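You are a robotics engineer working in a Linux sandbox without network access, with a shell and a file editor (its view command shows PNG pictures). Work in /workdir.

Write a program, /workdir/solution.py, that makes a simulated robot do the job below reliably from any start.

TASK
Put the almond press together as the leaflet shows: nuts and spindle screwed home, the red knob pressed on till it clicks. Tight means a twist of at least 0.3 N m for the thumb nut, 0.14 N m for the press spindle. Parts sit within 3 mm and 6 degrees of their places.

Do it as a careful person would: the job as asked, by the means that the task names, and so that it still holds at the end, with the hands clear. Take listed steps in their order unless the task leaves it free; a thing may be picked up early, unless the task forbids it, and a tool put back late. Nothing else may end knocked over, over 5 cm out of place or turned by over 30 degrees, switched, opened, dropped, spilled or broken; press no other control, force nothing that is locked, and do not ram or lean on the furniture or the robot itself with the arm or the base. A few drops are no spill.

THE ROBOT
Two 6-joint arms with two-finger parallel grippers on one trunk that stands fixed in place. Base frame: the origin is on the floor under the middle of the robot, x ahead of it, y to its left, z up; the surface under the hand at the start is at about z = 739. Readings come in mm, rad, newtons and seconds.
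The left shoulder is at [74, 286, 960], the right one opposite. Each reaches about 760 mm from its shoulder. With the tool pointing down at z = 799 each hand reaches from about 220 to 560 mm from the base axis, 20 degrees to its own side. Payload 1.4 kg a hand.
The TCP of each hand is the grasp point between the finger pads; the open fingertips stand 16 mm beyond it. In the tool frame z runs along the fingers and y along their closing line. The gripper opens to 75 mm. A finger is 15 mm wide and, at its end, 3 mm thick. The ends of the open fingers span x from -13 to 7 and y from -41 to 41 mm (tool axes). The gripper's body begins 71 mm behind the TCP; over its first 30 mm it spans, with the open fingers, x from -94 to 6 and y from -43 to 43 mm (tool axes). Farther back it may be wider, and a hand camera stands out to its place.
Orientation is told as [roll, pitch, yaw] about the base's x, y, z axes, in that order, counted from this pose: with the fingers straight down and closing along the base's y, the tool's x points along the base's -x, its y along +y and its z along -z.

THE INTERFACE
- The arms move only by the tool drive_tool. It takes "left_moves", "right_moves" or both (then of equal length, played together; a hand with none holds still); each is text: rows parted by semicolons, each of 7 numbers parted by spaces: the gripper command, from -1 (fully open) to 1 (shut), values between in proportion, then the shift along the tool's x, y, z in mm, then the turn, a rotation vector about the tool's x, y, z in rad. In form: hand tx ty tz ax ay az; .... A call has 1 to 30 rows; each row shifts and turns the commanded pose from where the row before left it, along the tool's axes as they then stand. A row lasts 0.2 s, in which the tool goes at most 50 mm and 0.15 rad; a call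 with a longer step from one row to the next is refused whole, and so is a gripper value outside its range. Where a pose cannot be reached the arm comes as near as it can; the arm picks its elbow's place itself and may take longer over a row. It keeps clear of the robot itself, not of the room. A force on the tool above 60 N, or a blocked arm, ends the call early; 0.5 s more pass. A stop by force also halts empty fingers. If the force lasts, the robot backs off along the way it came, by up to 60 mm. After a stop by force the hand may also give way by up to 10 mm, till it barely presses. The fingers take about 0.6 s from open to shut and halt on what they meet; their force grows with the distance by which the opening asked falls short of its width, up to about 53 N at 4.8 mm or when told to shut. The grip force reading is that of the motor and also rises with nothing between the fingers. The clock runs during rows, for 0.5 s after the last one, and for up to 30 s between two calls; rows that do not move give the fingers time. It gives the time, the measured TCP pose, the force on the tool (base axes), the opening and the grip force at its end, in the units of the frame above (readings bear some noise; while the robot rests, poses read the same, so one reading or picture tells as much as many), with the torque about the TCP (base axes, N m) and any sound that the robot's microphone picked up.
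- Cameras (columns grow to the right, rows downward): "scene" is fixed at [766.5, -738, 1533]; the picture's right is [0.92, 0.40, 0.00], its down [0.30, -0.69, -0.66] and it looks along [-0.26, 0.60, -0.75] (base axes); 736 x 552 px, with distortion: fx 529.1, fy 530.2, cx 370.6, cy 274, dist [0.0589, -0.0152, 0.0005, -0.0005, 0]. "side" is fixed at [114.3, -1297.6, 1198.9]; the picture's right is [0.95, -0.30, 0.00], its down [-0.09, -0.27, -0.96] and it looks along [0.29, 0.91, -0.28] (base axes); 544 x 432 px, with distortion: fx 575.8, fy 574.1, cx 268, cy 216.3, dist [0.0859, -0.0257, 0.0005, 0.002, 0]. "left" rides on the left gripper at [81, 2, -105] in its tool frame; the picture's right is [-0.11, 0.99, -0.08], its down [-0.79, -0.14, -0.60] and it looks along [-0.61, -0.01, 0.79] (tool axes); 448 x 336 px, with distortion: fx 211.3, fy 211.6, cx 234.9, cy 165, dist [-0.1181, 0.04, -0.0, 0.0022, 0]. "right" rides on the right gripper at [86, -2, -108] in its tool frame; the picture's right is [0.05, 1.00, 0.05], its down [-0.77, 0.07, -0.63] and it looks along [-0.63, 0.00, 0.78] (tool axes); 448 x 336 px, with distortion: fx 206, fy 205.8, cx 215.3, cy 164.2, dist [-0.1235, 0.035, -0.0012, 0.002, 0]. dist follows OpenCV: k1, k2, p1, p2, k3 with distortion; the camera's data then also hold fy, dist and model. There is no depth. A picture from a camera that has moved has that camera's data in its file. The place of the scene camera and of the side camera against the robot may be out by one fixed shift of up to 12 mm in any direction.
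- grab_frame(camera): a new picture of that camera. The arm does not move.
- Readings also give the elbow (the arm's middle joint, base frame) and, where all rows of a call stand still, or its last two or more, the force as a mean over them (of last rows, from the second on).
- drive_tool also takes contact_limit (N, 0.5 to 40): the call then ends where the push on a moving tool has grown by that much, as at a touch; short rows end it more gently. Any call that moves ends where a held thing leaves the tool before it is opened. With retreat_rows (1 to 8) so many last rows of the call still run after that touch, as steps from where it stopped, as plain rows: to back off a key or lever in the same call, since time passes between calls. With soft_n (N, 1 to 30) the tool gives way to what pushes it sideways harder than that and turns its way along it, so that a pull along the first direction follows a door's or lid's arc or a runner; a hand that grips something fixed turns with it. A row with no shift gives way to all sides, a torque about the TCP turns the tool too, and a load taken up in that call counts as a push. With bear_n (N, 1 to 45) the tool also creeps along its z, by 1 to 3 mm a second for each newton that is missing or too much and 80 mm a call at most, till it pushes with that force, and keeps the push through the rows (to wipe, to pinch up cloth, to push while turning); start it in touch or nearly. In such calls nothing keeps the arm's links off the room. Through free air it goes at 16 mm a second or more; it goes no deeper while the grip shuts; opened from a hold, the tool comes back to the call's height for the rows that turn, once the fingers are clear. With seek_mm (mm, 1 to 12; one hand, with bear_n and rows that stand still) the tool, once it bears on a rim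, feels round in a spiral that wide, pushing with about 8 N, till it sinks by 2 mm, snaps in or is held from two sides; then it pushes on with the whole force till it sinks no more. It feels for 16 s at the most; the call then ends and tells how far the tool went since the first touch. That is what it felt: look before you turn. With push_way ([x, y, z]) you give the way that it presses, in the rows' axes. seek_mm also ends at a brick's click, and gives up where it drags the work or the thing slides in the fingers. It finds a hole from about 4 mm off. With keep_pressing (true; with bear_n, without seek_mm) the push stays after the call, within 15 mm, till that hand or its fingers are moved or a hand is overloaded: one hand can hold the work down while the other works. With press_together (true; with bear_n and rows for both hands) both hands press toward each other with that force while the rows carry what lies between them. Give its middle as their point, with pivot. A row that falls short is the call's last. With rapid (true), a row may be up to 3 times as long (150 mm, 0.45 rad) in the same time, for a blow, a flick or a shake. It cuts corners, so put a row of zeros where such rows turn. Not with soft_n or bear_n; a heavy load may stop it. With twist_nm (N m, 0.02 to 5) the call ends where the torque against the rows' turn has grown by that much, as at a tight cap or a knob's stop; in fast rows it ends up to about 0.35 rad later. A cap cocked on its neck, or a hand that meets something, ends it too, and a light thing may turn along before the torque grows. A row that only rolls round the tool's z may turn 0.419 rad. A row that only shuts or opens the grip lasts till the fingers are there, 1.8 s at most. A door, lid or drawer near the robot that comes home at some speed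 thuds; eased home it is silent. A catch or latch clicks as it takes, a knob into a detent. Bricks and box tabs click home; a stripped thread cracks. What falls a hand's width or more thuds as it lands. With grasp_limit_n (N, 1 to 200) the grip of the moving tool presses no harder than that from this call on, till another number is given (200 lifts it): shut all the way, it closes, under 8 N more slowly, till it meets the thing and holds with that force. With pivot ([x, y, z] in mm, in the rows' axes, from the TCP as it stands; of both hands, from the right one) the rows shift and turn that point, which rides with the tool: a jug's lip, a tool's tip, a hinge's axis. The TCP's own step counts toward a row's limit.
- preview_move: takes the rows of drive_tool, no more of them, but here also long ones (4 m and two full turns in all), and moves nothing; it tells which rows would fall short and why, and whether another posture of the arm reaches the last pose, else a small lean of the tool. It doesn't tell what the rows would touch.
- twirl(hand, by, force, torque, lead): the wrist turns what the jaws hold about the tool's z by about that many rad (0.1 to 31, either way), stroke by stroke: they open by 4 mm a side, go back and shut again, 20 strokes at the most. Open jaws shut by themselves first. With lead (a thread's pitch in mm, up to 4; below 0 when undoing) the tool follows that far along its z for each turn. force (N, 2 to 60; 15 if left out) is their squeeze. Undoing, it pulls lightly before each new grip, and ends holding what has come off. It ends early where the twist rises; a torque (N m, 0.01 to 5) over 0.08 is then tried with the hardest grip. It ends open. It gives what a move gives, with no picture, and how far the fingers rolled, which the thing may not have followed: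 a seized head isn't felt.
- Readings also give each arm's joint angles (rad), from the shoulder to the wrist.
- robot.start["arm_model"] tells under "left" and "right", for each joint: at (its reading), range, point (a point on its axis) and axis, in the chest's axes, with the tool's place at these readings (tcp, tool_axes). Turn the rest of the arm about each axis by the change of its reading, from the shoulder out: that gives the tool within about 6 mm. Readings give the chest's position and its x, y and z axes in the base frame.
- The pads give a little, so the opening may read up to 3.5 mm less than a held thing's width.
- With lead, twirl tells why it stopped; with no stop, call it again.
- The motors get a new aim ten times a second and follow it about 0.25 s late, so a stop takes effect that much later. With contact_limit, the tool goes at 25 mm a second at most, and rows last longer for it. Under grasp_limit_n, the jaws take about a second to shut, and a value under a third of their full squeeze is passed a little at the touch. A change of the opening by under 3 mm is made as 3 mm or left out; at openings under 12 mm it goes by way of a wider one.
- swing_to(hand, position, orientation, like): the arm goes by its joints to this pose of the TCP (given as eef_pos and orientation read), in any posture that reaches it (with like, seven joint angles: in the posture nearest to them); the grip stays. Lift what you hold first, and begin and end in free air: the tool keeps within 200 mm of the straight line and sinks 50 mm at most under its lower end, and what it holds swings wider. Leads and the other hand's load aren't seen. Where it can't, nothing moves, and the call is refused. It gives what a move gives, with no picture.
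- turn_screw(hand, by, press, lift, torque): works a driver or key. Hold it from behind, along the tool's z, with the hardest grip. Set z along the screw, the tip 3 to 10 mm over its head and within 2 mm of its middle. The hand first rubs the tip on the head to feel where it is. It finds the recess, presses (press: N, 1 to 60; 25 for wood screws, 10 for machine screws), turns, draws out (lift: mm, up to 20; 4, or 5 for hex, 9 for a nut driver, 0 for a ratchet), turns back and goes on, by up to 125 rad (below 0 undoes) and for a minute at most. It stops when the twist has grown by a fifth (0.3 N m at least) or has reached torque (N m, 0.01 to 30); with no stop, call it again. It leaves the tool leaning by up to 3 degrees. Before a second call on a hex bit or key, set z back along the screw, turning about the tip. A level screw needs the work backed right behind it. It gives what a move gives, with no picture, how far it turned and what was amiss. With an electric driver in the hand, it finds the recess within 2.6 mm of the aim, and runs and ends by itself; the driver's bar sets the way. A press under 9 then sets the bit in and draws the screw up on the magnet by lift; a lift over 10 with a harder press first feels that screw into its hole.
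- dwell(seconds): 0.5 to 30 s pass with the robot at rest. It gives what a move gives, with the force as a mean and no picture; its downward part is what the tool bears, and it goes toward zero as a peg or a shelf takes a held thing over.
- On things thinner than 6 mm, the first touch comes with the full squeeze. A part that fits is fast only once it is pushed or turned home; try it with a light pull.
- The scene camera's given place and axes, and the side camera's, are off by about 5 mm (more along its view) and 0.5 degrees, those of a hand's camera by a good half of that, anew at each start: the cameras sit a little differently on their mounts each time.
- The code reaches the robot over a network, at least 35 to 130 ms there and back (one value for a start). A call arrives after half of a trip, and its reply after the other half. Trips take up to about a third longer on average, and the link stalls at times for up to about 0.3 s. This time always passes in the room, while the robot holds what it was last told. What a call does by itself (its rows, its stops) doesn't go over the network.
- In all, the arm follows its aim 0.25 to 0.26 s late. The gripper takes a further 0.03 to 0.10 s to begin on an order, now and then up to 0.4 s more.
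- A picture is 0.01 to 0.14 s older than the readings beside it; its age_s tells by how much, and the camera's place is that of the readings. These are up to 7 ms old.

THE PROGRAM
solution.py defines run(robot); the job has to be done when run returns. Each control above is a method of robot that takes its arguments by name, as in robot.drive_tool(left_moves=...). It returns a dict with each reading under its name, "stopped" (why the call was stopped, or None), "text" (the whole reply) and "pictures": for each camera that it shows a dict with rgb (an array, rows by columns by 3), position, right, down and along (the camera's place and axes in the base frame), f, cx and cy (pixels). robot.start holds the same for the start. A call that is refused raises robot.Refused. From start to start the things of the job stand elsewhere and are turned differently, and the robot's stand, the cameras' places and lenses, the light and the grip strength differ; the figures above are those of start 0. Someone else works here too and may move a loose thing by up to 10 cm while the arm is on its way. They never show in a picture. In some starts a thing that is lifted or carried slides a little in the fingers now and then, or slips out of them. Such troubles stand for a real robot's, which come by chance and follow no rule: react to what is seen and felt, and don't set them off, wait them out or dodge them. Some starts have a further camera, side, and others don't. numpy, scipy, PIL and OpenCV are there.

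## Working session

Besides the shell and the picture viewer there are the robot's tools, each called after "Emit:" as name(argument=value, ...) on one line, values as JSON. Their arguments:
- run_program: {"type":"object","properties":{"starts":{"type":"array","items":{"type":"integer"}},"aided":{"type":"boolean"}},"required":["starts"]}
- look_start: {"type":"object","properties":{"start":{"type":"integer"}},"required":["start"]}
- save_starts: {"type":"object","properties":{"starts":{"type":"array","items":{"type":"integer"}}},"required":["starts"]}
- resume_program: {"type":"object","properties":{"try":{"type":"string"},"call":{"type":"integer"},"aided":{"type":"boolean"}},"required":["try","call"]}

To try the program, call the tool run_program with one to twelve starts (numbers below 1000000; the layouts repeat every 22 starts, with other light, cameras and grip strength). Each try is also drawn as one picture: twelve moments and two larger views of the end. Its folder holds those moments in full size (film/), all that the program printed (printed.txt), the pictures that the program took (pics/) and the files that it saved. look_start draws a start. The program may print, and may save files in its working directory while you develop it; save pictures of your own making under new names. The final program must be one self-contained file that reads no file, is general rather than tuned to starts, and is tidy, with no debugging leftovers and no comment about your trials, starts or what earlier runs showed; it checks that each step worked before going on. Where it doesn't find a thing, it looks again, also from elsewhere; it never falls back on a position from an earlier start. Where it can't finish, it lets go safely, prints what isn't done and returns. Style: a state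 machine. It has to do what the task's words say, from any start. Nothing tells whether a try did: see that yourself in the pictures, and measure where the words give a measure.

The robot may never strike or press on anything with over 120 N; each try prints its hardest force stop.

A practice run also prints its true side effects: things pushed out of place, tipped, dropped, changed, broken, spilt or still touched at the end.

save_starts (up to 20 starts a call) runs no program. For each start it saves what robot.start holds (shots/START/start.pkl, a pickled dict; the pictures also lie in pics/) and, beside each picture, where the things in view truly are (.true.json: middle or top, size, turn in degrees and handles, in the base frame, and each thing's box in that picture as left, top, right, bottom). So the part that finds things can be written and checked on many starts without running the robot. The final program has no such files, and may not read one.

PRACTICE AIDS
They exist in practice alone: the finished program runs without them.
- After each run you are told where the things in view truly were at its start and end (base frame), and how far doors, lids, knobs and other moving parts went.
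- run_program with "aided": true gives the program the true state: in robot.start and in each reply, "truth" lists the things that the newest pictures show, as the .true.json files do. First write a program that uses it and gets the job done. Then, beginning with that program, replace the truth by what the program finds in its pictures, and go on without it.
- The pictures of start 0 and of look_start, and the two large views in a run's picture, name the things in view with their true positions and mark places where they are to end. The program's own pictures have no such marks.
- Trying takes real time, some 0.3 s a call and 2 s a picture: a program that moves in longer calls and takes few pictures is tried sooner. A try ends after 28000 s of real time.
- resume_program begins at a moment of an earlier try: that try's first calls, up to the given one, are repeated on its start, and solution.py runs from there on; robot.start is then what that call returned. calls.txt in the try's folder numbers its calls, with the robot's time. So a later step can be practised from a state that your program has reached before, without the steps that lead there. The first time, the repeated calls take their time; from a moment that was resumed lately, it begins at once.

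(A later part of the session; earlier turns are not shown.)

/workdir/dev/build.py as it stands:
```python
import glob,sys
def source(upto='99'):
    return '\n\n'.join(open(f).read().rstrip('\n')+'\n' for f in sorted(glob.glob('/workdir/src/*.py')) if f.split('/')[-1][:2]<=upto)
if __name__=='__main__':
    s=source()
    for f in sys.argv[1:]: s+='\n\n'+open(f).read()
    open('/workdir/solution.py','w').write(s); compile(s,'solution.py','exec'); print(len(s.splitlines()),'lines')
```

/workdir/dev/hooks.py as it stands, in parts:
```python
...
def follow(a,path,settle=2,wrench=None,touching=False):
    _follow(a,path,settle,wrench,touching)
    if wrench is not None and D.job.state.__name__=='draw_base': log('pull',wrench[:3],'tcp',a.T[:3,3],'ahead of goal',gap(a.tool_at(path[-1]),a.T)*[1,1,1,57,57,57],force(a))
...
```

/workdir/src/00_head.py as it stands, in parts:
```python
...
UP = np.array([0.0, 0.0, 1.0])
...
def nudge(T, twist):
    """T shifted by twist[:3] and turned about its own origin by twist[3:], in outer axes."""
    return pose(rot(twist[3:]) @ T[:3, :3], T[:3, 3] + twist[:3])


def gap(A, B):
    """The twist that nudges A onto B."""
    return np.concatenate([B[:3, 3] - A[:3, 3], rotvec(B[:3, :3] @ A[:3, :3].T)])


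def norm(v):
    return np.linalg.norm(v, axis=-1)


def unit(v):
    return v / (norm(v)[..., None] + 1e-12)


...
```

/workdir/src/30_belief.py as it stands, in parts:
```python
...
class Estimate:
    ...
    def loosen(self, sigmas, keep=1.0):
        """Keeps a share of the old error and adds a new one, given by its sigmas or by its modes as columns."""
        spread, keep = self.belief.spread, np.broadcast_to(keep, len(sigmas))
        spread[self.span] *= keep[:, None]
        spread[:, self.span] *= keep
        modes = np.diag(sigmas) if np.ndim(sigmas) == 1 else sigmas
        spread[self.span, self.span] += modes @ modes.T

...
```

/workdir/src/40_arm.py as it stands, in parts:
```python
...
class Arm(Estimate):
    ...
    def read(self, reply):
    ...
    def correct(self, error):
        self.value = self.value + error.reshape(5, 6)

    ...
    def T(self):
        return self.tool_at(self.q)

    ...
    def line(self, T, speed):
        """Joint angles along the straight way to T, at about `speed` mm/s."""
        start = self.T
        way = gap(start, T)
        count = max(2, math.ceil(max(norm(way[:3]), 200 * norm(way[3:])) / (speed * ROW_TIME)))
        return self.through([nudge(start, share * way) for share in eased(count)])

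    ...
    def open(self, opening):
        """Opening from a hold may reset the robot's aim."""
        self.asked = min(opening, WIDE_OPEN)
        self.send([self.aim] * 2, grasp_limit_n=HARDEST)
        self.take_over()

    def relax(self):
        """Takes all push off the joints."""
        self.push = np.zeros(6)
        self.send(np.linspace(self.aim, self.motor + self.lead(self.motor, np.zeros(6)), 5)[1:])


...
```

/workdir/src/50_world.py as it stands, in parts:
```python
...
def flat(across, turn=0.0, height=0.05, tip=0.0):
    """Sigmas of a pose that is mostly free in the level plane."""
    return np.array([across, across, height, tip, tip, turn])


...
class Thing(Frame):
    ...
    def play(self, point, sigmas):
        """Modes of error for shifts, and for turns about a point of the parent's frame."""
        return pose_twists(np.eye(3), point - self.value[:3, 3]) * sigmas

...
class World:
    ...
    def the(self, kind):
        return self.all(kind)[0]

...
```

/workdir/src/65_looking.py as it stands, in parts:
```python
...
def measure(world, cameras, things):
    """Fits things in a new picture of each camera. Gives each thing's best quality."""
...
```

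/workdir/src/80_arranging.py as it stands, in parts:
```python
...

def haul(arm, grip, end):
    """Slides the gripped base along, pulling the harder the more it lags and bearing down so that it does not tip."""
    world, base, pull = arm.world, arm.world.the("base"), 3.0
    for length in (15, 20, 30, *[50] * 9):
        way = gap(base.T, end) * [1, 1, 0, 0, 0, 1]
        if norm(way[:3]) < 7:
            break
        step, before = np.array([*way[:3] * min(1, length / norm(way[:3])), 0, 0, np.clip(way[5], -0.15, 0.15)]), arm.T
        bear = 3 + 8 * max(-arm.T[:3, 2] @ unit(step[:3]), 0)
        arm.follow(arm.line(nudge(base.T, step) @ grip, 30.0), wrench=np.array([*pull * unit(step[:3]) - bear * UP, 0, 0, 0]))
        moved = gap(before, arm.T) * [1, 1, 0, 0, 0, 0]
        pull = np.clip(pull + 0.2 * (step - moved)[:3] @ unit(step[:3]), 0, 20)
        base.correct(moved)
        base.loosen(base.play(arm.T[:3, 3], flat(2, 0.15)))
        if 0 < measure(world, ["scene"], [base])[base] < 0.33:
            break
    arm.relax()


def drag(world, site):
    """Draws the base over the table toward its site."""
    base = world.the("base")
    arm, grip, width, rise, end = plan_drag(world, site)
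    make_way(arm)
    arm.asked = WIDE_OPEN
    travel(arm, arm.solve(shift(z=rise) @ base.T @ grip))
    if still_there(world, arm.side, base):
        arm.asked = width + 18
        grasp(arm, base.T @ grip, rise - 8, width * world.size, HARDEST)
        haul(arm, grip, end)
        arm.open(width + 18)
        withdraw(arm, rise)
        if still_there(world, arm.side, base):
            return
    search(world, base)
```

```bash
cd /workdir && cat src/70_gripping.py; grep -c "draw_base" runs/02[3-9]*/dev.log
```

```text
# ---------------------------------------------------------------- choosing grips

# How each part is held: the height of the fingertips on it, its width there, the room to leave beside each
# finger, the squeeze (N), its weight (N), and into how many like positions it can be turned.
Hold = collections.namedtuple("Hold", "tip width room squeeze weight turns")
HOLDS = {
    "cup": Hold(25, 51, 9, 25, 0.3, 36), "strainer": Hold(14, 54.6, 9, 30, 0.2, 36), "pan": Hold(7, 3, 9, 200, 0.8, 1),
    "sieve": Hold(6.5, 9, 9, 200, 0.4, 36), "basket": Hold(38, 3, 9, 200, 0.6, 36), "ram": Hold(48, 22.8, 8, 200, 0.4, 36),
    "cap": Hold(2.5, 31.2, 8, 200, 0.1, 36), "tube": Hold(56, 19, 9, 200, 0.4, 36), "yoke": Hold(2.5, 30.6, 8, 200, 1.0, 2),
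    "nut": Hold(4, 28, 8, 200, 0.2, 36), "spindle": Hold(57, 26.2, 8, 200, 0.5, 36), "knob": Hold(3, 54.6, 9, 200, 0.2, 36)}
# What lies too far off for that is fetched by the flats of its head, or aslant by the near side of its rim.
FAR_HOLDS = {"spindle": Hold(6.5, 14, 14, 200, 0.5, 1), "strainer": Hold(14.5, 6, 10.5, 200, 0.2, 36),
             "cup": Hold(25, 6, 10.5, 200, 0.3, 36), "basket": Hold(46, 6, 10.5, 200, 0.6, 36), "pan": Hold(12, 6, 10.5, 200, 0.8, 1)}
RIM_RADII = {"strainer": 25.6, "cup": 23.3, "basket": 36.3, "pan": 47.0}
BITE = np.array([0.5, 0.0, 9.0])  # the middle of the pads' ends, in tool axes
TILTS = np.radians([-25, -12, 0, 10, 20, 28, 35, 41, 46, 50, 55, 62, 70])

Plan = collections.namedtuple("Plan", "cost arm grip")


def gape(hold):
    return min(hold.width + 2 * hold.room, WIDE_OPEN)


def hold_for(thing, grip):
    """In the usual hold the jaws close square to the thing's axis."""
    return (HOLDS if abs(grip[2, 1]) < 0.1 else FAR_HOLDS)[thing.kind]


def slanted(grip, angle):
    """A grip that is rocked about the pads' ends, which raises one jaw above the other."""
    return grip @ pose(rx(angle), BITE) @ pose(p=-BITE)


def headroom(thing):
    """How far above its grip the hand comes in and lifts off."""
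    return 60.0 if thing.kind == "tube" else 35.0 + (thing.seat.depth if thing.seat else 0)


def spins(count):
    return pose(rz(np.arange(count) * 2 * PI / count))


def grip_pose(tip, toward, tilt):
    """The tool's pose with the pads over the point `tip`, and their lowest corner level with it."""
    R = hand_axes(toward, tilt)
    return pose(R, tip + UP * (5.7 * math.cos(tilt) + 8 * abs(math.sin(tilt))) - R @ BITE)


def grips(thing):
    """Tool poses in a thing's frame that hold it, and the turns of the thing that leave them as good."""
    size, hold = thing.scale.value[0], HOLDS[thing.kind]
    if thing.kind == "spindle" and lean(thing.T) > 1:
        level = thing.T[:3, :3].T @ rz(bearing(thing.T[:3, 2]))
        axes = [level @ hand_axes(toward, tilt) for toward in (0, PI) for tilt in np.radians(np.arange(-32, 47, 6))]
        round_head = [pose(R, -R @ (BITE - 2 * UP)) for R in axes]
        on_its_flats = [pose(level) @ grip_pose(size * FAR_HOLDS["spindle"].tip * UP - 1.5 * heading(toward), toward, tilt)
                        for toward in (-1.75, -PI / 2, -1.4, 1.4, PI / 2, 1.75) for tilt in np.radians([35, 42, 48, 52, 55])]
        return shift(z=size * 62.5) @ np.array(round_head + on_its_flats), spins(1)
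    radius, angles = RIM_RADII.get(thing.kind, 0), [PI / 2]
    if thing.kind == "pan":  # between its ribs, and away from its spout
        angles = [a + b for a in (0, PI / 2, PI) for b in (-0.35, -0.17, 0, 0.17, 0.35)]
    on_wall = [(radius * heading(angle), angle + s * PI / 2, s) for angle in angles for s in (-1, 1)]
    places = on_wall if thing.kind in ("pan", "basket", "yoke") else [(np.zeros(3), 0, 0)]
    poses = [grip_pose(size * (spot + hold.tip * UP), toward, tilt) for spot, toward, _ in places for tilt in TILTS]
    if radius:
        poses += [slanted(grip_pose(size * (spot + FAR_HOLDS[thing.kind].tip * UP), toward, 0), -s * slant)
                  for spot, toward, s in on_wall for slant in (0.45, 0.6, 0.7, 0.8)]
    return np.array(poses), spins(hold.turns if hold.turns > 2 else 1)


def effort(space, poses, rise, opening):
    """How awkward it is to come straight down on each of some tool poses from `rise` mm above; inf if it can't be."""
    arm, shape = space.arm, poses.shape[:-2]
    poses = poses.reshape(-1, 4, 4)
    q = arm.solve(np.array([shift(z=share * rise) @ poses for share in (0, 0.4, 1)]))
    cost, able = np.full(len(poses), np.inf), np.flatnonzero(roomy(arm, q).all(0))
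    if len(able):
        q = q[:, able]
        middles, radii = arm.balls(q.reshape(-1, 6), np.tile(np.broadcast_to(opening, shape).ravel()[able], 3))
        radii = radii + np.minimum(0.06 * norm(middles[0] - poses[able[0], :3, 3]) - 1.5, 4)
        gaps = space.gaps(middles, radii, table=False).reshape(3, -1).min(0)
        floor = (middles[:len(able), :, 2] - radii)[:, radii > 9].min(-1) - space.level
        slant = np.arccos(-poses[able, 2, 2].clip(-1, 1))
        strain = (0.5 * q[0, :, 4] ** 2 + 0.15 * q[0, :, 5] ** 2 + np.maximum(1 - q[..., 2].min(0), 0) ** 2 * 3
                  + (slant - 0.15) ** 2 + 2 / (1 + np.maximum(gaps, 0) / 2) + arm.world.whim * arm.world.rng.random(len(able)))
        cost[able] = np.where((gaps > -0.5) & (floor > 0), strain, np.inf)
    return cost.reshape(shape)


class Grips:
    """The ways to hold a thing, and the effort of taking it so with either arm where it now lies."""

    def __init__(self, world, thing, without=()):
        self.thing, self.arms, self.without = thing, list(world.arms.values()), [thing, *without]
        poses, self.turns = grips(thing)
        hand = np.vstack([HAND_BALLS, *([*apply(arm.camera.value, [0, 0, -12]), 19] for arm in self.arms)])
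        self.poses = np.array([T for T in poses
                               if (thing.body(np.eye(4)).distance(apply(T, hand[:, :3])) > hand[:, 3] + 4).all()])
        holds = [hold_for(thing, T) for T in self.poses]
        self.gapes, self.usual = np.array(list(map(gape, holds))), np.array([hold is HOLDS[thing.kind] for hold in holds])
        self.taking = self.efforts(thing.T @ self.turns, headroom(thing)) + 4 * ~self.usual

    def efforts(self, places, rise, extra=(), narrower=0.0):
        """By arm, by pose of the thing and by grip."""
        return np.array([effort(Space(arm, but=self.without, extra=extra, alone=True), places[..., None, :, :] @ self.poses,
                                rise, self.gapes - narrower) for arm in self.arms])

    def fitting(self, seat):
        """The effort of taking the thing into a seat, by arm and by grip."""
        places = seat.pose() @ spins(HOLDS[self.thing.kind].turns)
        steep = (places[:, None] @ self.poses)[..., 2, 2] < -0.45
        return np.where(steep & self.usual, self.efforts(places, seat.depth + 14, narrower=6), np.inf).min(1)

    def plan(self, later=0.0):
        """The easiest way to take the thing, counting the efforts that follow. None if there is none."""
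        costs = self.taking.min(1) + later
        arm, grip = np.unravel_index(costs.argmin(), costs.shape)
        if costs.min() < np.inf:
            return Plan(costs.min(), self.arms[arm], self.turns[self.taking[arm, :, grip].argmin()] @ self.poses[grip])
        return None


def hindrance(world, thing):
    """The loose part that most keeps the hands from a thing, or None."""
    loose = [other for other in world.known() if other.kind in HOLDS and not other.seat and other is not thing]
    plan = Grips(world, thing, without=loose).plan()
    if not plan:
        return None
    (middles,), radii = plan.arm.balls(plan.arm.solve(thing.T @ plan.grip)[None], gape(hold_for(thing, plan.grip)))
    gaps = {other: (other.body().distance(middles) - radii).min() for other in loose}
    return min((other for other in loose if gaps[other] < 10), key=gaps.get, default=None)


def handiest(arm, targets, rise):
    """Of some poses for the held thing, the one that the arm takes it to most easily."""
    efforts = effort(Space(arm, alone=True), targets @ inv(arm.held.value), rise, arm.opening + 8)
    if efforts.min() == np.inf:
        raise Trouble(f"the {arm.held.kind} cannot be set down as it is held")
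    return efforts.argmin()
runs/023_start101/dev.log:3
runs/023_start89/dev.log:1
runs/023_start94/dev.log:0
runs/023_start96/dev.log:0
runs/023_start98/dev.log:1
runs/023_start99/dev.log:1
runs/025_start104/dev.log:0
runs/025_start107/dev.log:0
runs/025_start91/dev.log:0
runs/025_start95/dev.log:0
runs/026_start104/dev.log:1
runs/026_start107/dev.log:2
runs/026_start91/dev.log:1
runs/026_start95/dev.log:1
runs/027_start110/dev.log:1
runs/027_start112/dev.log:1
runs/027_start117/dev.log:2
runs/027_start126/dev.log:1
runs/028_start114/dev.log:1
runs/028_start115/dev.log:1
runs/028_start117/dev.log:1
runs/028_start126/dev.log:1
runs/029_start114/dev.log:1
runs/029_start118/dev.log:4
runs/029_start119/dev.log:1
runs/029_start122/dev.log:1
```

```bash
cd /workdir && cat dev/m.py; python3 dev/m.py 031_start118 2 1.3 157 163 239 152; grep -n -E "pull|draw_base|measure base|grasp|TROUBLE|choose_site|still_there.*base" runs/029_start118/dev.log | sed -n 1,75p | cut -c1-170
```

```text
"""m.py RUN cols scale n1 n2 ... : montage of overlays"""
import sys,glob,cv2; sys.path.insert(0,'/workdir/dev'); from mont import mont
run=glob.glob('/workdir/runs/%s*'%sys.argv[1])[0]; fs=[f for n in sys.argv[4:] for k in (range(int(n.split('-')[0]),int(n.split('-')[-1])+1)) for f in glob.glob('%s/ov%04d_*'%(run,k))]
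mont([cv2.imread(f)[...,::-1][:672,:896] if 'scene' not in f else cv2.imread(f)[...,::-1][200:872,250:1146] for f in fs],int(sys.argv[2]),'/workdir/v/a.png',float(sys.argv[3]),[f.split('/')[-1] for f in fs])
9:  56   129 < choose_site (array([350., 160.]), ['pan', 'spindle'])
14:  62   149 < grasp left miss [-0.9  1.4 -0.5] open 3.2 tilt 20 q [-0.4  0.6  2.   0.3 -0.2 -0.7] F [ 0.8 -0.8  4.4] M [0.13, 0.06, -0.05]
23:  72   168 < choose_site (array([350., 160.]), ['spindle'])
28:  81   194 < grasp left miss [ 0.1 -0.9 -0.2] open 25.9 tilt 10 q [-0.6  1.   1.3  0.7  0.1  0.4] F [-1.5  0.1  2.5] M [0.1, 0.07, -0.07]
32:  84   200 > recover TROUBLE the left arm stopped: stopped in row 10 (left hand): the held thing left the tool; the commanded pose is now the measured one
41:  96   225 < choose_site (array([350., 160.]), ['spindle'])
46:  98   235 < choose_site (array([350., 160.]), ['spindle'])
51: 104   249 < grasp left miss [-0.2 -0.1 -0.2] open 25.9 tilt 4 q [-0.5  0.6  2.1  0.4  0.   0.4] F [ 1.6 -1.7 -0.1] M [0.1, -0.03, 0.09]
60: 113   267 < choose_site (array([350., 160.]), [])
61: 113   267 == draw_base spindle (ck 112) cpu 45
63: 115   274 < still_there (True, 'base at [612. 189. 732.] lean 0.0 | relerr [-8.3 -0.4 -0.1] tilt 0 yaw 90.0/90', 'size 1.008 level 732.0')
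65: 119   283 < grasp left miss [ 1.  -0.3 -0.5] open 7.4 tilt 28 q [-0.   0.7  1.2  0.8  0.1  0.2] F [-0.2 -0.7 -0.3] M [0.01, -0.04, 0.13]
66: 121   285 < measure base 0.63 base at [609. 193. 732.] lean 0.0 | relerr [-6.3  4.4 -3.8] tilt 3 yaw 90.0/92
67: 123   287 < measure base 0.57 base at [607. 198. 732.] lean 0.0 | relerr [-5.3  7.7 -5.7] tilt 4 yaw 90.0/94
68: 125   290 < measure base 0.36 base at [580. 197. 732.] lean 0.0 | relerr [-15.6   6.3 -15.7] tilt 12 yaw 91.0/94
69: 127   293 < measure base 0.18 base at [551. 196. 732.] lean 0.0 | relerr [-22.    7.9 -24.7] tilt 21 yaw 89.0/94
70: 129   295 < measure base 0.26 base at [506. 193. 732.] lean 0.0 | relerr [-19.2   9.8 -25.7] tilt 21 yaw 87.0/94
71: 131   298 < measure base 0.19 base at [456. 193. 732.] lean 0.0 | relerr [-25.8  12.7 -33.7] tilt 33 yaw 84.0/94
72: 133   301 < measure base 0.16 base at [391. 192. 732.] lean 0.0 | relerr [-31.6  12.5 -36.7] tilt 47 yaw 83.0/94
73: 135   304 < measure base 0.19 base at [313. 175. 732.] lean 0.0 | relerr [-34.6  10.3 -34.7] tilt 55 yaw 85.0/94
76: 137   306 > recover TROUBLE the left arm stopped: out of reach
85: 150   330 < choose_site (array([350., 160.]), [])
86: 150   330 == draw_base base (ck 149) cpu 49
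88: 153   342 < still_there (True, 'base at [460. 152. 732.] lean 0.0 | relerr [-7.8 -0.6 -0.3] tilt 0 yaw 85.0/85', 'size 1.009 level 731.6')
90: 160   355 < grasp left miss [ 0.1  0.3 -0.5] open 33.9 tilt 35 q [-0.4  0.5  2.   0.1 -0.2 -0.2] F [-5.9  3.9  8.2] M [-0.15, 0.07, -0.01]
91: 162   357 < measure base 0.77 base at [458. 154. 732.] lean 0.0 | relerr [-8.6  1.2 -2.3] tilt 1 yaw 85.0/85
92: 164   359 < measure base 0.34 base at [447. 153. 732.] lean 0.0 | relerr [-9.9  0.8 -7.3] tilt 5 yaw 83.0/85
93: 166   362 < measure base 0.22 base at [423. 155. 732.] lean 0.0 | relerr [-10.4  -0.3 -21.3] tilt 16 yaw 84.0/85
94: 168   366 < measure base 0.27 base at [400. 153. 732.] lean 0.0 | relerr [-10.2  -1.6 -26.3] tilt 22 yaw 83.0/85
95: 170   369 < measure base 0.16 base at [383. 156. 732.] lean 0.0 | relerr [-10.6  -2.6 -30.3] tilt 27 yaw 85.0/85
96: 172   372 < measure base 0.17 base at [382. 157. 732.] lean 0.0 | relerr [-12.2  -2.5 -30.3] tilt 26 yaw 85.0/85
97: 174   375 < measure base 0.24 base at [382. 156. 732.] lean 0.0 | relerr [-12.7  -2.7 -30.3] tilt 26 yaw 85.0/85
98: 176   378 < measure base 0.21 base at [383. 156. 732.] lean 0.0 | relerr [-12.6  -3.  -29.3] tilt 25 yaw 85.0/85
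101: 178   380 > recover TROUBLE the left arm stopped: out of reach
110: 188   401 < choose_site (array([335., 145.]), [])
111: 188   401 == draw_base base (ck 187) cpu 55
113: 191   414 < still_there (True, 'base at [456. 184. 732.] lean 0.0 | relerr [-7.9 -0.4 -0.3] tilt 0 yaw 96.0/96', 'size 1.010 level 731.3')
115: 198   426 < grasp left miss [ 1.6 -0.3 -1. ] open 33.9 tilt 10 q [-0.3  0.7  1.5  0.8 -0.1 -0.4] F [-11.6   3.3   2.8] M [0.05, 0.0, -0.07]
116: 200   428 < measure base 0.69 base at [452. 185. 732.] lean 0.0 | relerr [-8.5  1.4 -3.3] tilt 2 yaw 96.0/97
119: 202   431 > recover TROUBLE the left arm stopped: stopped in row 7 (left hand): the held thing left the tool; the commanded pose is now the measured one
128: 213   453 < choose_site (array([335., 145.]), [])
129: 213   453 == draw_base base (ck 212) cpu 60
131: 216   465 < still_there (True, 'base at [456. 183. 731.] lean 0.0 | relerr [-7.7 -0.6 -0.7] tilt 0 yaw 96.0/96', 'size 1.010 level 731.2')
133: 220   474 < grasp left miss [0.8 0.  0.7] open 7.4 tilt 20 q [-0.5  0.5  1.6  0.8 -0.2 -0.6] F [ 2.8 -0.9 -0.1] M [-0.38, -0.07, -0.16]
134: 222   476 < measure base 0.66 base at [453. 186. 731.] lean 0.0 | relerr [-7.4  2.5 -3.5] tilt 2 yaw 96.0/96
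135: 224   478 < measure base 0.44 base at [450. 186. 731.] lean 0.0 | relerr [-7.1  3.3 -6.5] tilt 4 yaw 96.0/96
136: 226   481 < measure base 0.27 base at [426. 179. 731.] lean 0.0 | relerr [-19.2   3.6 -18.5] tilt 12 yaw 92.0/96
137: 228   484 < measure base 0.20 base at [395. 167. 731.] lean 0.0 | relerr [-24.8   3.2 -25.5] tilt 18 yaw 90.0/96
138: 230   487 < measure base 0.17 base at [331. 155. 731.] lean 0.0 | relerr [-20.1   0.5 -34.5] tilt 33 yaw 97.0/96
139: 232   489 < measure base 0.32 base at [383. 138. 731.] lean 0.0 | relerr [-28.7   8.3 -17.5] tilt 12 yaw 83.0/96
140: 234   492 < measure base 0.25 base at [361. 144. 731.] lean 0.0 | relerr [-36.2  12.6 -24.5] tilt 19 yaw 83.0/96
141: 236   494 < measure base 0.30 base at [348. 144. 731.] lean 0.0 | relerr [-33.9  10.  -25.5] tilt 21 yaw 86.0/96
142: 238   496 < measure base 0.29 base at [346. 145. 731.] lean 0.0 | relerr [-35.   11.1 -25.5] tilt 21 yaw 86.0/96
143: 240   498 < measure base 0.14 base at [347. 144. 731.] lean 0.0 | relerr [-34.2  10.1 -25.5] tilt 21 yaw 86.0/96
144: 242   499 < measure base 0.20 base at [346. 145. 731.] lean 0.0 | relerr [-34.8  10.7 -25.5] tilt 21 yaw 86.0/96
146: 247   506 < still_there (False, 'base at [346. 145. 731.] lean 0.0 | relerr [-75.8  12.6  -0.6] tilt 0 yaw 86.0/96', 'size 1.011 level 731.1')
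154: 253   523 < choose_site (array([414.5, 130.8]), [])
160: 258   537 < grasp left miss [ 1.2 -0.  -0.1] open 50.2 tilt 0 q [0.1 0.9 1.4 0.9 0.  0.1] F [-1.3  1.9  3.5] M [0.0, 0.05, 0.01]
163: 260   539 < still_there (True, 'base at [414. 131. 732.] lean 0.0 | relerr [-8.  -0.6  0.3] tilt 0 yaw 86.0/86', 'size 1.009 level 732.5')
167: 268   557  < measure base 0.85 cup 1.00
170: 272   559  < measure base 0.82 cup 1.00
176: 281   571  < measure base 0.86 cup 0.93
181: 282   571 < choose_site (array([415.1, 131.6]), [])
187: 290   597 < grasp left miss [-0.6  0.9  0.5] open 55.0 tilt 0 q [ 1.1  0.4  2.3  0.4 -0.   0.5] F [-0.7 -0.6  3.9] M [-0.02, 0.0, 0.08]
190: 292   599 < still_there (True, 'base at [415. 132. 731.] lean 0.0 | relerr [-7.  -0.1 -0.4] tilt 0 yaw 86.0/86', 'size 1.011 level 731.2')
194: 299   615  < measure base 0.79 cup 0.96 strainer 0.97
197: 303   618  < measure base 0.81 cup 0.95 strainer 0.95
203: 315   636  < measure base 0.80 cup 1.00 strainer 0.92
214: 324   659 < choose_site (array([415.4, 131.6]), [])
220: 331   675 < grasp left miss [0.1 0.1 0.3] open 3.5 tilt 28 q [ 0.9  1.   1.2  0.8 -0.5 -1.2] F [-0.7 -1.   2.1] M [-0.04, 0.04, -0.01]
223: 333   677 < still_there (True, 'base at [415. 132. 732.] lean 0.0 | relerr [-6.8  0.1 -0.2] tilt 0 yaw 86.0/86', 'size 1.010 level 731.3')
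226: 335   681 > recover TROUBLE the left arm stopped: stopped in row 8 (left hand): the held thing left the tool; the commanded pose is now the measured one
235: 346   703 < choose_site (array([415.3, 132.3]), [])
241: 351   715 < grasp left miss [-0.4 -0.3 -0. ] open 3.5 tilt 28 q [ 0.9  1.1  1.1  0.8 -0.5 -1.2] F [2.6 2.4 3.3] M [0.01, 0.11, 0.09]
244: 353   717 < still_there (True, 'base at [415. 132. 732.] lean 0.0 | relerr [-6.8  0.5 -0.3] tilt 0 yaw 86.0/86', 'size 1.011 level 731.2')
```

View /workdir/v/a.png

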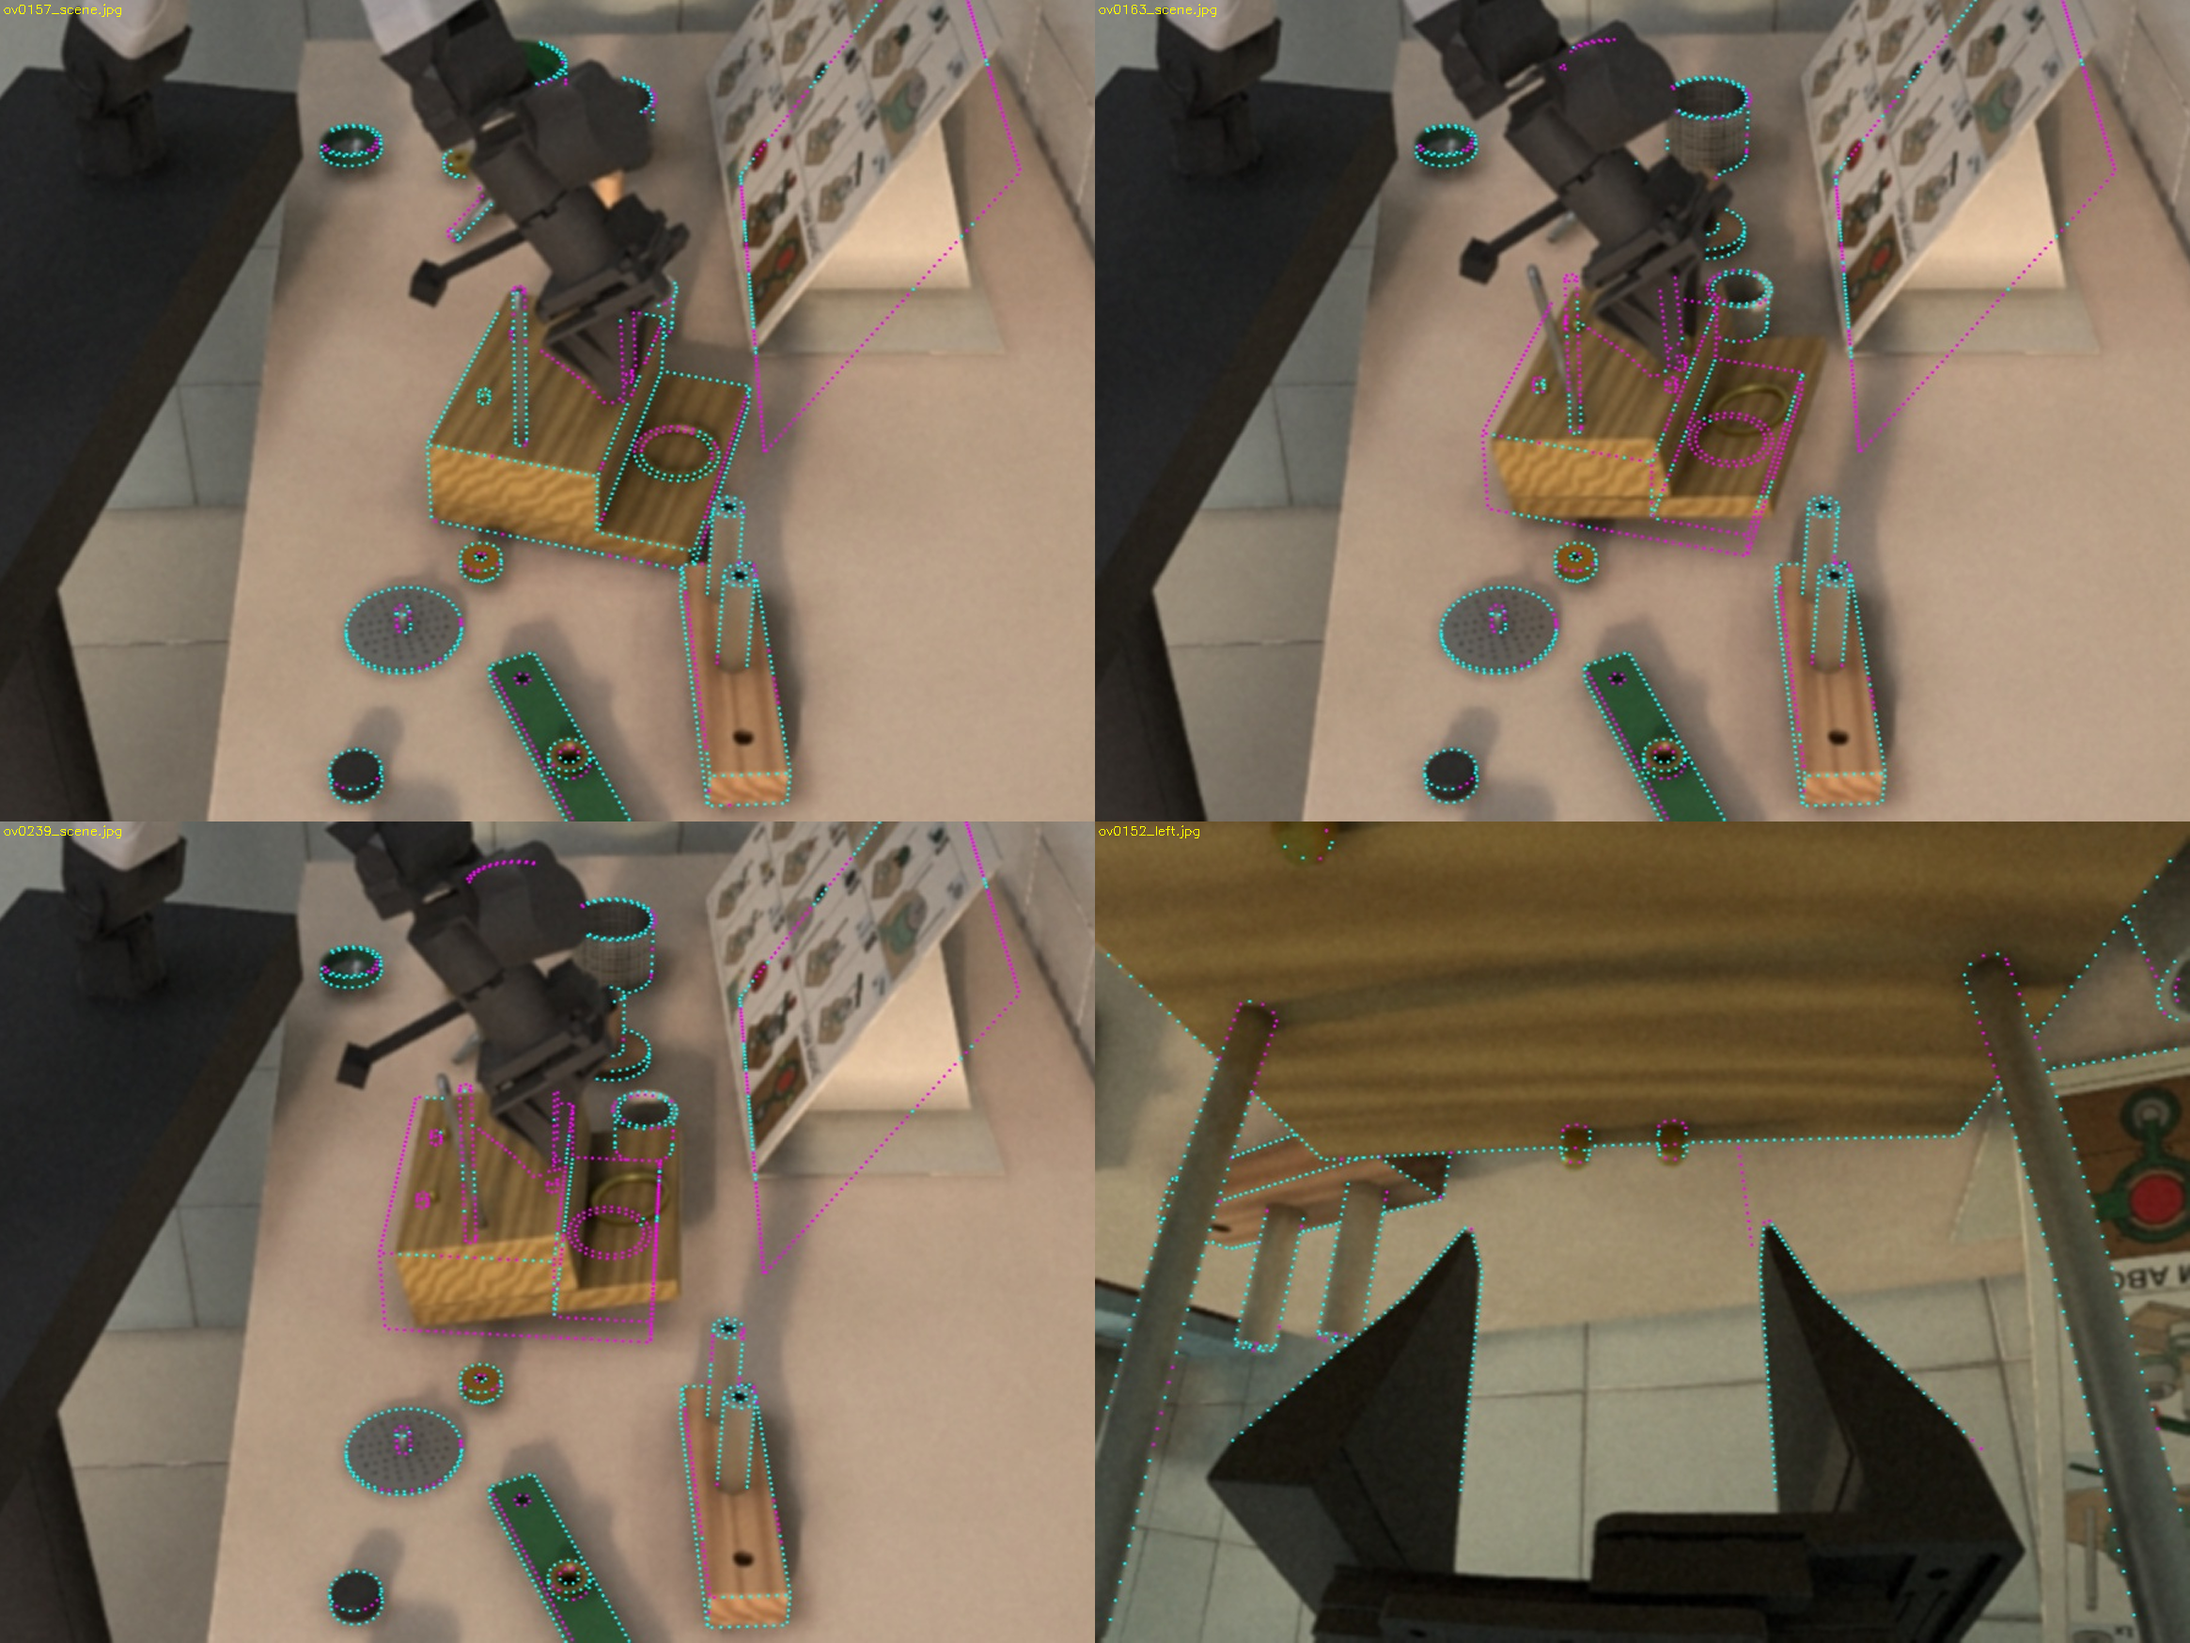

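```bash
cd /workdir && for f in runs/02[3-9]*/dev.log; do awk -v f=$f 'BEGIN{on=0;s=""} /== draw_base/{on=1; s=s" | "} /== make_room|== recover/{on=0} on&&/still_there/{match($0,/base at \[[^]]*\]/); p=substr($0,RSTART+8,RLENGTH-8); match($0,/yaw [-0-9.]+/); s=s" "p" "substr($0,RSTART,RLENGTH)} on&&/grasp/{match($0,/open [0-9.]+ tilt [0-9]+/); s=s" <"substr($0,RSTART,RLENGTH)">"} on&&/measure base/{match($0,/tilt [0-9]+/); s=s" "substr($0,RSTART+5,RLENGTH-5)} END{if(s!="")print f, s}' $f; done | grep -v start118 | cut -c1-330
```

```text
runs/023_start101/dev.log  |  [520. 259. 735.] yaw 8.0 <open 34.1 tilt 20> 1 0 |  [465. 215. 737.] yaw -24.0 <open 34.1 tilt 41> 0 0 0 |  [391. 153. 738.] yaw -42.0 <open 34.1 tilt 28> 0 0 0 [344. 142. 738.] yaw -52.0
runs/023_start89/dev.log  |  [ 515. -265.  746.] yaw 79.0 <open 34.1 tilt 20> 0 0
runs/023_start98/dev.log  |  [498. 121. 744.] yaw -100.0 <open 33.7 tilt 20> 0 0 0 0 [350. 132. 746.] yaw -99.0
runs/023_start99/dev.log  |  [ 483. -114.  745.] yaw -83.0 <open 32.9 tilt 20> 0 0 0 0 [ 369. -126.  747.] yaw -81.0
runs/026_start104/dev.log  |  [ 541. -107.  740.] yaw -76.0 <open 33.3 tilt 35> 0 0 0 0 0 [ 373. -141.  741.] yaw -74.0
runs/026_start107/dev.log  |  [546. 203. 746.] yaw -152.0 <open 32.7 tilt 28> 0 0 0 0 |  [468. 276. 747.] yaw -138.0 <open 32.7 tilt 28> 0 0 0 0 0 0 [355. 396. 747.] yaw -127.0
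runs/026_start91/dev.log  |  [553. -72. 748.] yaw -110.0 <open 32.6 tilt 35> 0 0 0 0 0 0 0 0 [364. 146. 749.] yaw -143.0
runs/026_start95/dev.log  |  [ 416. -144.  741.] yaw -152.0 <open 34.8 tilt 35> 0 0 0 [ 358. -120.  741.] yaw -147.0
runs/027_start110/dev.log  |  [473. -97. 737.] yaw -166.0 <open 33.7 tilt 35> 0 0 0 0 0 0 [ 344. -110.  738.] yaw -151.0
runs/027_start112/dev.log  |  [ 475. -106.  740.] yaw 172.0 <open 32.5 tilt 28> 0 0 0 0 [ 368. -104.  741.] yaw -176.0
runs/027_start117/dev.log  |  [ 420. -147.  740.] yaw -152.0 <open 34.9 tilt 35> 0 0 0 [ 369. -122.  740.] yaw -150.0 |  [ 433. -100.  741.] yaw -162.0
runs/027_start126/dev.log  |  [ 528. -106.  740.] yaw -76.0 <open 33.3 tilt 20> 0 0 0 0 0 0 [ 352. -140.  741.] yaw -74.0
runs/028_start114/dev.log  |  [500.  47. 738.] yaw -89.0 <open 33.2 tilt 20> 0 0 0 0 0 0 [366. 157. 738.] yaw -106.0
runs/028_start115/dev.log  |  [ 502. -216.  734.] yaw 64.0 <open 32.9 tilt 28> 0 0 0 0 0 [ 354. -130.  734.] yaw 65.0
runs/028_start117/dev.log  |  [ 419. -148.  739.] yaw -152.0 <open 34.7 tilt 35> 0 0 0 [ 366. -149.  740.] yaw -150.0
runs/028_start126/dev.log  |  [ 527. -105.  740.] yaw -76.0 <open 33.3 tilt 35> 0 0 0 0 0 [ 366. -180.  741.] yaw -70.0
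runs/029_start114/dev.log  |  [501.  44. 740.] yaw -89.0 <open 33.2 tilt 20> 0 0 0 0 0 0 [366. 157. 740.] yaw -103.0
runs/029_start119/dev.log  |  [462. 120. 736.] yaw -24.0 <open 32.7 tilt 35> 0 0 0 0 [363. 187. 736.] yaw -32.0
runs/029_start122/dev.log  |  [479. 154. 740.] yaw -89.0 <open 33.3 tilt 20> 0 0 0 0 0 0 0 [370. 246. 740.] yaw -99.0
```

```bash
cd /workdir
python3 - <<'E'
import re
p='src/80_arranging.py'; s=open(p).read()
a=s.index('def haul('); b=s.index('def drag(')
s=s[:a]+'''def haul(arm, grip, end):
    """Slides the gripped base along. Lest it tip, the pull is aimed at its foot, and the steps are short till it gives."""
    world, base, pull, length, ahead = arm.world, arm.world.the("base"), 3.0, 4.0, 0.0
    for _ in range(24):
        way, before = gap(base.T, end) * [1, 1, 0, 0, 0, 1], arm.T
        if norm(way[:3]) < 8 + ahead or pull > 25:
            break
        along, length = unit(way[:3]), min(length, norm(way[:3]) - ahead)
        goal = nudge(base.T, np.array([*length * along, 0, 0, np.clip(way[5], -0.003 * length, 0.003 * length)])) @ grip
        force, foot = pull * along - 5 * UP, (world.level - goal[2, 3]) / 1000 * UP
        arm.follow(arm.line(goal, 30.0), wrench=np.array([*force, *np.cross(foot, force)]))
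        if arm.T[2, 3] > goal[2, 3] + 8:
            arm.follow(arm.line(before, 15.0), wrench=np.zeros(6))
            break
        moved = gap(before, arm.T) * [1, 1, 0, 0, 0, 0]
        ahead = max(moved[:3] @ along - length, 0)
        pull, length = (pull, min(3 * length, 45)) if ahead else (pull + 2, np.clip(moved[:3] @ along, 4, 45))
        base.correct(moved)
        if norm(moved) > 10:
            base.loosen(base.play(arm.T[:3, 3], flat(2, 0.15)))
            measure(world, ["scene"], [base])
    arm.relax()


'''+s[b:]
open(p,'w').write(s)
E
cat > dev/stop.py <<'E'
def stop_at(job): return job.state.__name__=='choose'
E
python3 dev/build.py dev/x_job.py
```

```text
2700 lines
```

Emit:
resume_program(try="029_start118", call=149, aided=true)

```text
start 118: the program ran to its end; ended at 568 s after 112 calls; force stops 0; side effects: none; picture: runs/032_start118/film.png
truly, at the start (base frame, mm): press base middle [620.0, 189.0, 833.0], turned 90.0 degrees; catch cup middle [477.0, 330.0, 751.0], turned 51.0 degrees; cup strainer middle [176.0, 527.0, 745.0], turned -36.0 degrees; drip pan middle [387.0, 190.0, 744.0], turned -51.0 degrees; sieve plate middle [372.0, -44.0, 742.0], turned -152.0 degrees; pulp basket middle [407.0, 592.0, 761.0], turned 108.0 degrees; press ram middle [428.0, 452.0, 765.0], turned -6.0 degrees; thrust cap middle [376.0, -174.0, 739.0], turned -179.0 degrees; press yoke middle [503.0, -145.0, 742.0], turned 124.0 degrees; spacer tube middle [579.0, 3.0, 788.0], turned 140.0 degrees; spacer tube middle [593.0, -58.0, 788.0], turned 139.0 degrees; press spindle middle [477.0, 28.0, 743.0], turned -110.0 degrees; press knob middle [416.0, -246.0, 740.0], turned -3.0 degrees; thumb nut middle [411.0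, 21.0, 741.0], turned -141.0 degrees; thumb nut middle [277.0, 531.0, 741.0], turned -37.0 degrees; almond press leaflet middle [621.0, 543.0, 873.0], turned -78.0 degrees
truly, at the end (base frame, mm): press base middle [422.0, 157.0, 833.0], turned 85.0 degrees; catch cup middle [477.0, 330.0, 751.0], turned 51.0 degrees; cup strainer middle [176.0, 527.0, 745.0], turned -36.0 degrees; drip pan middle [282.0, 686.0, 744.0], turned -34.0 degrees; sieve plate middle [372.0, -44.0, 742.0], turned -152.0 degrees; pulp basket middle [407.0, 592.0, 761.0], turned 108.0 degrees; press ram middle [428.0, 452.0, 765.0], turned -6.0 degrees; thrust cap middle [376.0, -174.0, 739.0], turned -179.0 degrees; press yoke middle [503.0, -145.0, 742.0], turned 124.0 degrees; spacer tube middle [579.0, 3.0, 788.0], turned 140.0 degrees; spacer tube middle [593.0, -58.0, 788.0], turned 139.0 degrees; press spindle middle [315.0, 452.0, 743.0], turned -16.0 degrees; press knob middle [416.0, -246.0, 740.0], turned -3.0 degrees; thumb nut middle [411.0, 21.0, 741.0], turned -141.0 degrees; thumb nut middle [277.0, 531.0, 741.0], turned -37.0 degrees; almond press leaflet middle [621.0, 543.0, 873.0], turned -78.0 degrees
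```

```bash
cd /workdir && grep -E "pull|draw_base|measure|grasp|TROUBLE|still" runs/032_start118/dev.log | cut -c1-200 | head -48
```

```text
 149   330 == draw_base base (ck 149) cpu 1
 152   342 < still_there (True, 'base at [460. 152. 732.] lean 0.0 | relerr [-7.6 -0.9 -0.2] tilt 0 yaw 85.0/85', 'size 1.009 level 731.7')
 159   355 < grasp left miss [ 0.5 -0.  -0. ] open 33.9 tilt 35 q [-0.4  0.5  2.   0.1 -0.2 -0.2] F [-3.4  0.4 10.5] M [-0.06, 0.06, -0.07]
 160   357 pull [-3.   0.2 -5. ] tcp [471.7 150.3 820.5] ahead of goal [ 1.1 -0.9 -0.2 -0.4 -0.8 -0. ] F [10.4 -2.2  1.3] M [0.19, 0.19, 0.14]
 161   358 pull [-5.   0.4 -5. ] tcp [469.6 150.4 820.4] ahead of goal [ 1.3 -0.1 -0.3 -0.3 -0.1  0.3] F [7.9 2.2 0.1] M [-0.53, -0.16, -0.31]
 162   360 pull [-7.   0.6 -5. ] tcp [465.8 151.2 817.3] ahead of goal [-0.3  0.6 -3.4 -0.1  0.2  0.1] F [16.3 -2.4 -0.5] M [-0.15, -0.09, 0.0]
 163   361 pull [-9.   0.7 -5. ] tcp [462.8 150.8 817.8] ahead of goal [ 0.5 -0.6 -2.9 -0.3 -0.2 -0.1] F [19.3 -4.   0.4] M [-0.14, -0.19, -0.01]
 164   363 pull [-11.    0.9  -5. ] tcp [458.6 151.  818.6] ahead of goal [-0.7 -0.  -2.  -0.4  0.1  0.5] F [21.  -1.3  1.6] M [-0.41, -0.1, -0.11]
 165   364 pull [-11.    0.9  -5. ] tcp [452.8 151.1 821.5] ahead of goal [ 5.7 -0.9  0.8 -0.6 -1.7  0.1] F [20.9 -3.4  1.6] M [-0.12, -0.15, 0.0]
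 166   366 pull [-13.    1.1  -5. ] tcp [448.2 151.6 820.9] ahead of goal [ 0.6  0.1  0.2 -0.3  0.3  0.4] F [13.2  1.9  3.6] M [-0.08, -0.42, -0.02]
 167   368 pull [-14.9   1.3  -5. ] tcp [444.1 150.9 822.1] ahead of goal [ 0.  -0.9  1.4 -0.4 -0.4 -0.2] F [23.2 -3.8  4.2] M [0.01, -0.09, 0.08]
 168   369 [drive_tool] stops so far: 1 | stopped in row 4 (left hand): the arm was blocked; the commanded pose is now the measured one
 169   370 > recover TROUBLE the left arm stopped: stopped in row 4 (left hand): the arm was blocked; the commanded pose is now the measured one
 180   392 == draw_base base (ck 179) cpu 7
 183   409 < still_there (True, 'base at [444. 153. 732.] lean 0.0 | relerr [-7.8 -1.5  0.2] tilt 0 yaw 85.0/85', 'size 1.008 level 732.1')
 187   416 < grasp left miss [ 0.2 -0.4 -0.2] open 33.9 tilt 55 q [-0.4  0.4  2.4 -0.6 -0.3 -0.2] F [-7.9  1.5  2.3] M [-0.11, -0.21, 0.15]
 188   418 pull [-3.   0.2 -5. ] tcp [453.6 151.6 818.7] ahead of goal [ 1.4 -1.1 -1.   0.4  0.1 -0.4] F [14.2 -3.3 -0.2] M [0.43, 0.09, -0.13]
 189   419 pull [-5.   0.4 -5. ] tcp [450.1 152.8 816.1] ahead of goal [ 0.4  1.2 -3.6  0.6  0.5 -0.5] F [15.9 -2.8 -0.9] M [0.24, -0.04, -0.11]
 190   421 pull [-7.   0.5 -5. ] tcp [447.  152.2 815.9] ahead of goal [ 0.8 -0.4 -3.7  0.5  0.4 -0.7] F [19.5 -3.3 -0.4] M [0.24, -0.15, -0.19]
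 191   422 pull [-9.   0.8 -5. ] tcp [444.  151.7 816.2] ahead of goal [ 0.8 -0.5 -3.4  0.5  0.5 -0.9] F [18.6 -3.8 -2.7] M [0.12, -0.26, -0.14]
 192   424 pull [-11.   1.  -5.] tcp [440.5 150.9 817.2] ahead of goal [ 0.3 -0.8 -2.4  0.2  0.6 -1. ] F [19.1 -1.8 -0.5] M [0.07, -0.19, -0.25]
 193   426 pull [-12.9   1.4  -5. ] tcp [435.7 151.2 818. ] ahead of goal [-0.9  0.3 -1.6  0.1  0.5 -0.6] F [20.9 -1.4  0.9] M [-0.18, -0.15, -0.33]
 194   427 pull [-12.9   1.4  -5. ] tcp [427.1 151.7 821.7] ahead of goal [ 3.2 -0.5  2.  -0.  -0.1 -0.6] F [23.  -2.   1.7] M [0.05, -0.24, -0.29]
 196   429 > recover TROUBLE the left arm stopped: out of reach
 207   452 == draw_base base (ck 206) cpu 16
 210   469 < still_there (True, 'base at [432. 154. 733.] lean 0.0 | relerr [-8.1 -2.2  0.6] tilt 0 yaw 85.0/86', 'size 1.008 level 732.6')
 215   479 < grasp left miss [ 0.5 -0.8 -0.1] open 33.9 tilt 46 q [-0.4  0.3  2.3 -0.3 -0.3 -0.3] F [ 1.2 -1.9  0.3] M [0.42, 0.04, 0.27]
 216   480 pull [-3.   0.2 -5. ] tcp [442.1 152.  819.9] ahead of goal [ 1.3 -1.  -1.  -0.1  0.1  0.1] F [10.2 -4.   0.3] M [0.37, 0.08, 0.48]
 217   482 pull [-5.   0.5 -5. ] tcp [440.2 152.3 818.7] ahead of goal [ 1.6  0.8 -2.2 -0.1  0.2  0.1] F [14.  -3.3 -0.5] M [0.22, -0.05, -0.04]
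 218   483 pull [-7.   0.7 -5. ] tcp [436.8 152.7 816.7] ahead of goal [ 0.   0.9 -4.2  0.   0.4 -0. ] F [18. -4.  0.] M [0.06, -0.14, -0.13]
 219   485 pull [-9.   0.9 -5. ] tcp [432.2 152.1 818.2] ahead of goal [-1.1 -0.  -2.7 -0.2  0.6 -0. ] F [18.8 -4.2 -1.7] M [-0.18, -0.3, -0.1]
 220   486 pull [-8.9  1.  -5. ] tcp [425.  152.2 821.7] ahead of goal [ 4.3 -0.3  0.8 -0.4 -0.4 -0.4] F [19.4 -3.  -0.2] M [0.07, -0.18, -0.17]
 221   488 pull [-10.9   1.3  -5. ] tcp [420.5 151.8 822.3] ahead of goal [ 2.1 -0.4  1.4 -0.5 -0.2 -0.4] F [21.  -3.5  1.8] M [-0.13, -0.3, -0.2]
 223   490 > recover TROUBLE the left arm stopped: out of reach
 234   512 == draw_base base (ck 233) cpu 23
 237   529 < still_there (True, 'base at [423. 155. 733.] lean 0.0 | relerr [-7.  -0.8  0.6] tilt 0 yaw 85.0/85', 'size 1.008 level 732.6')
 240   534 < grasp left miss [-1.3  0.2 -0.4] open 33.9 tilt 46 q [-0.4  0.3  2.4 -0.3 -0.2 -0.3] F [ 0.6 -1.1  3.8] M [0.18, 0.15, 0.26]
 241   536 pull [-3.   0.2 -5. ] tcp [434.5 152.3 820.6] ahead of goal [ 2.7 -1.9 -0.3 -0.1 -0.4 -0.2] F [14.8 -2.7  0.3] M [0.46, 0.1, -0.09]
 242   537 pull [-5.   0.4 -5. ] tcp [432.3 152.6 819.4] ahead of goal [ 3.1 -0.3 -1.5  0.  -0.1 -0.1] F [16.  -2.9 -1.5] M [-0.11, -0.08, -0.27]
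 243   539 pull [-7.   0.6 -5. ] tcp [427.1 153.9 818.6] ahead of goal [ 0.   0.8 -2.3  0.   0.3  0.3] F [17.7 -0.2 -0.2] M [-0.23, -0.21, -0.24]
 244   541 pull [-7.   0.5 -5. ] tcp [420.3 153.7 822.7] ahead of goal [ 6.5 -1.2  1.8 -0.2 -1.2 -0. ] F [18.5 -1.8 -3.3] M [0.09, -0.19, -0.29]
 245   542 pull [-9.   0.8 -5. ] tcp [415.9 153.5 824.1] ahead of goal [ 3.6 -1.   3.2 -0.2 -0.8 -0.2] F [19.6 -2.4 -1.2] M [0.05, -0.4, -0.09]
 247   544 > recover TROUBLE the left arm stopped: out of reach
```

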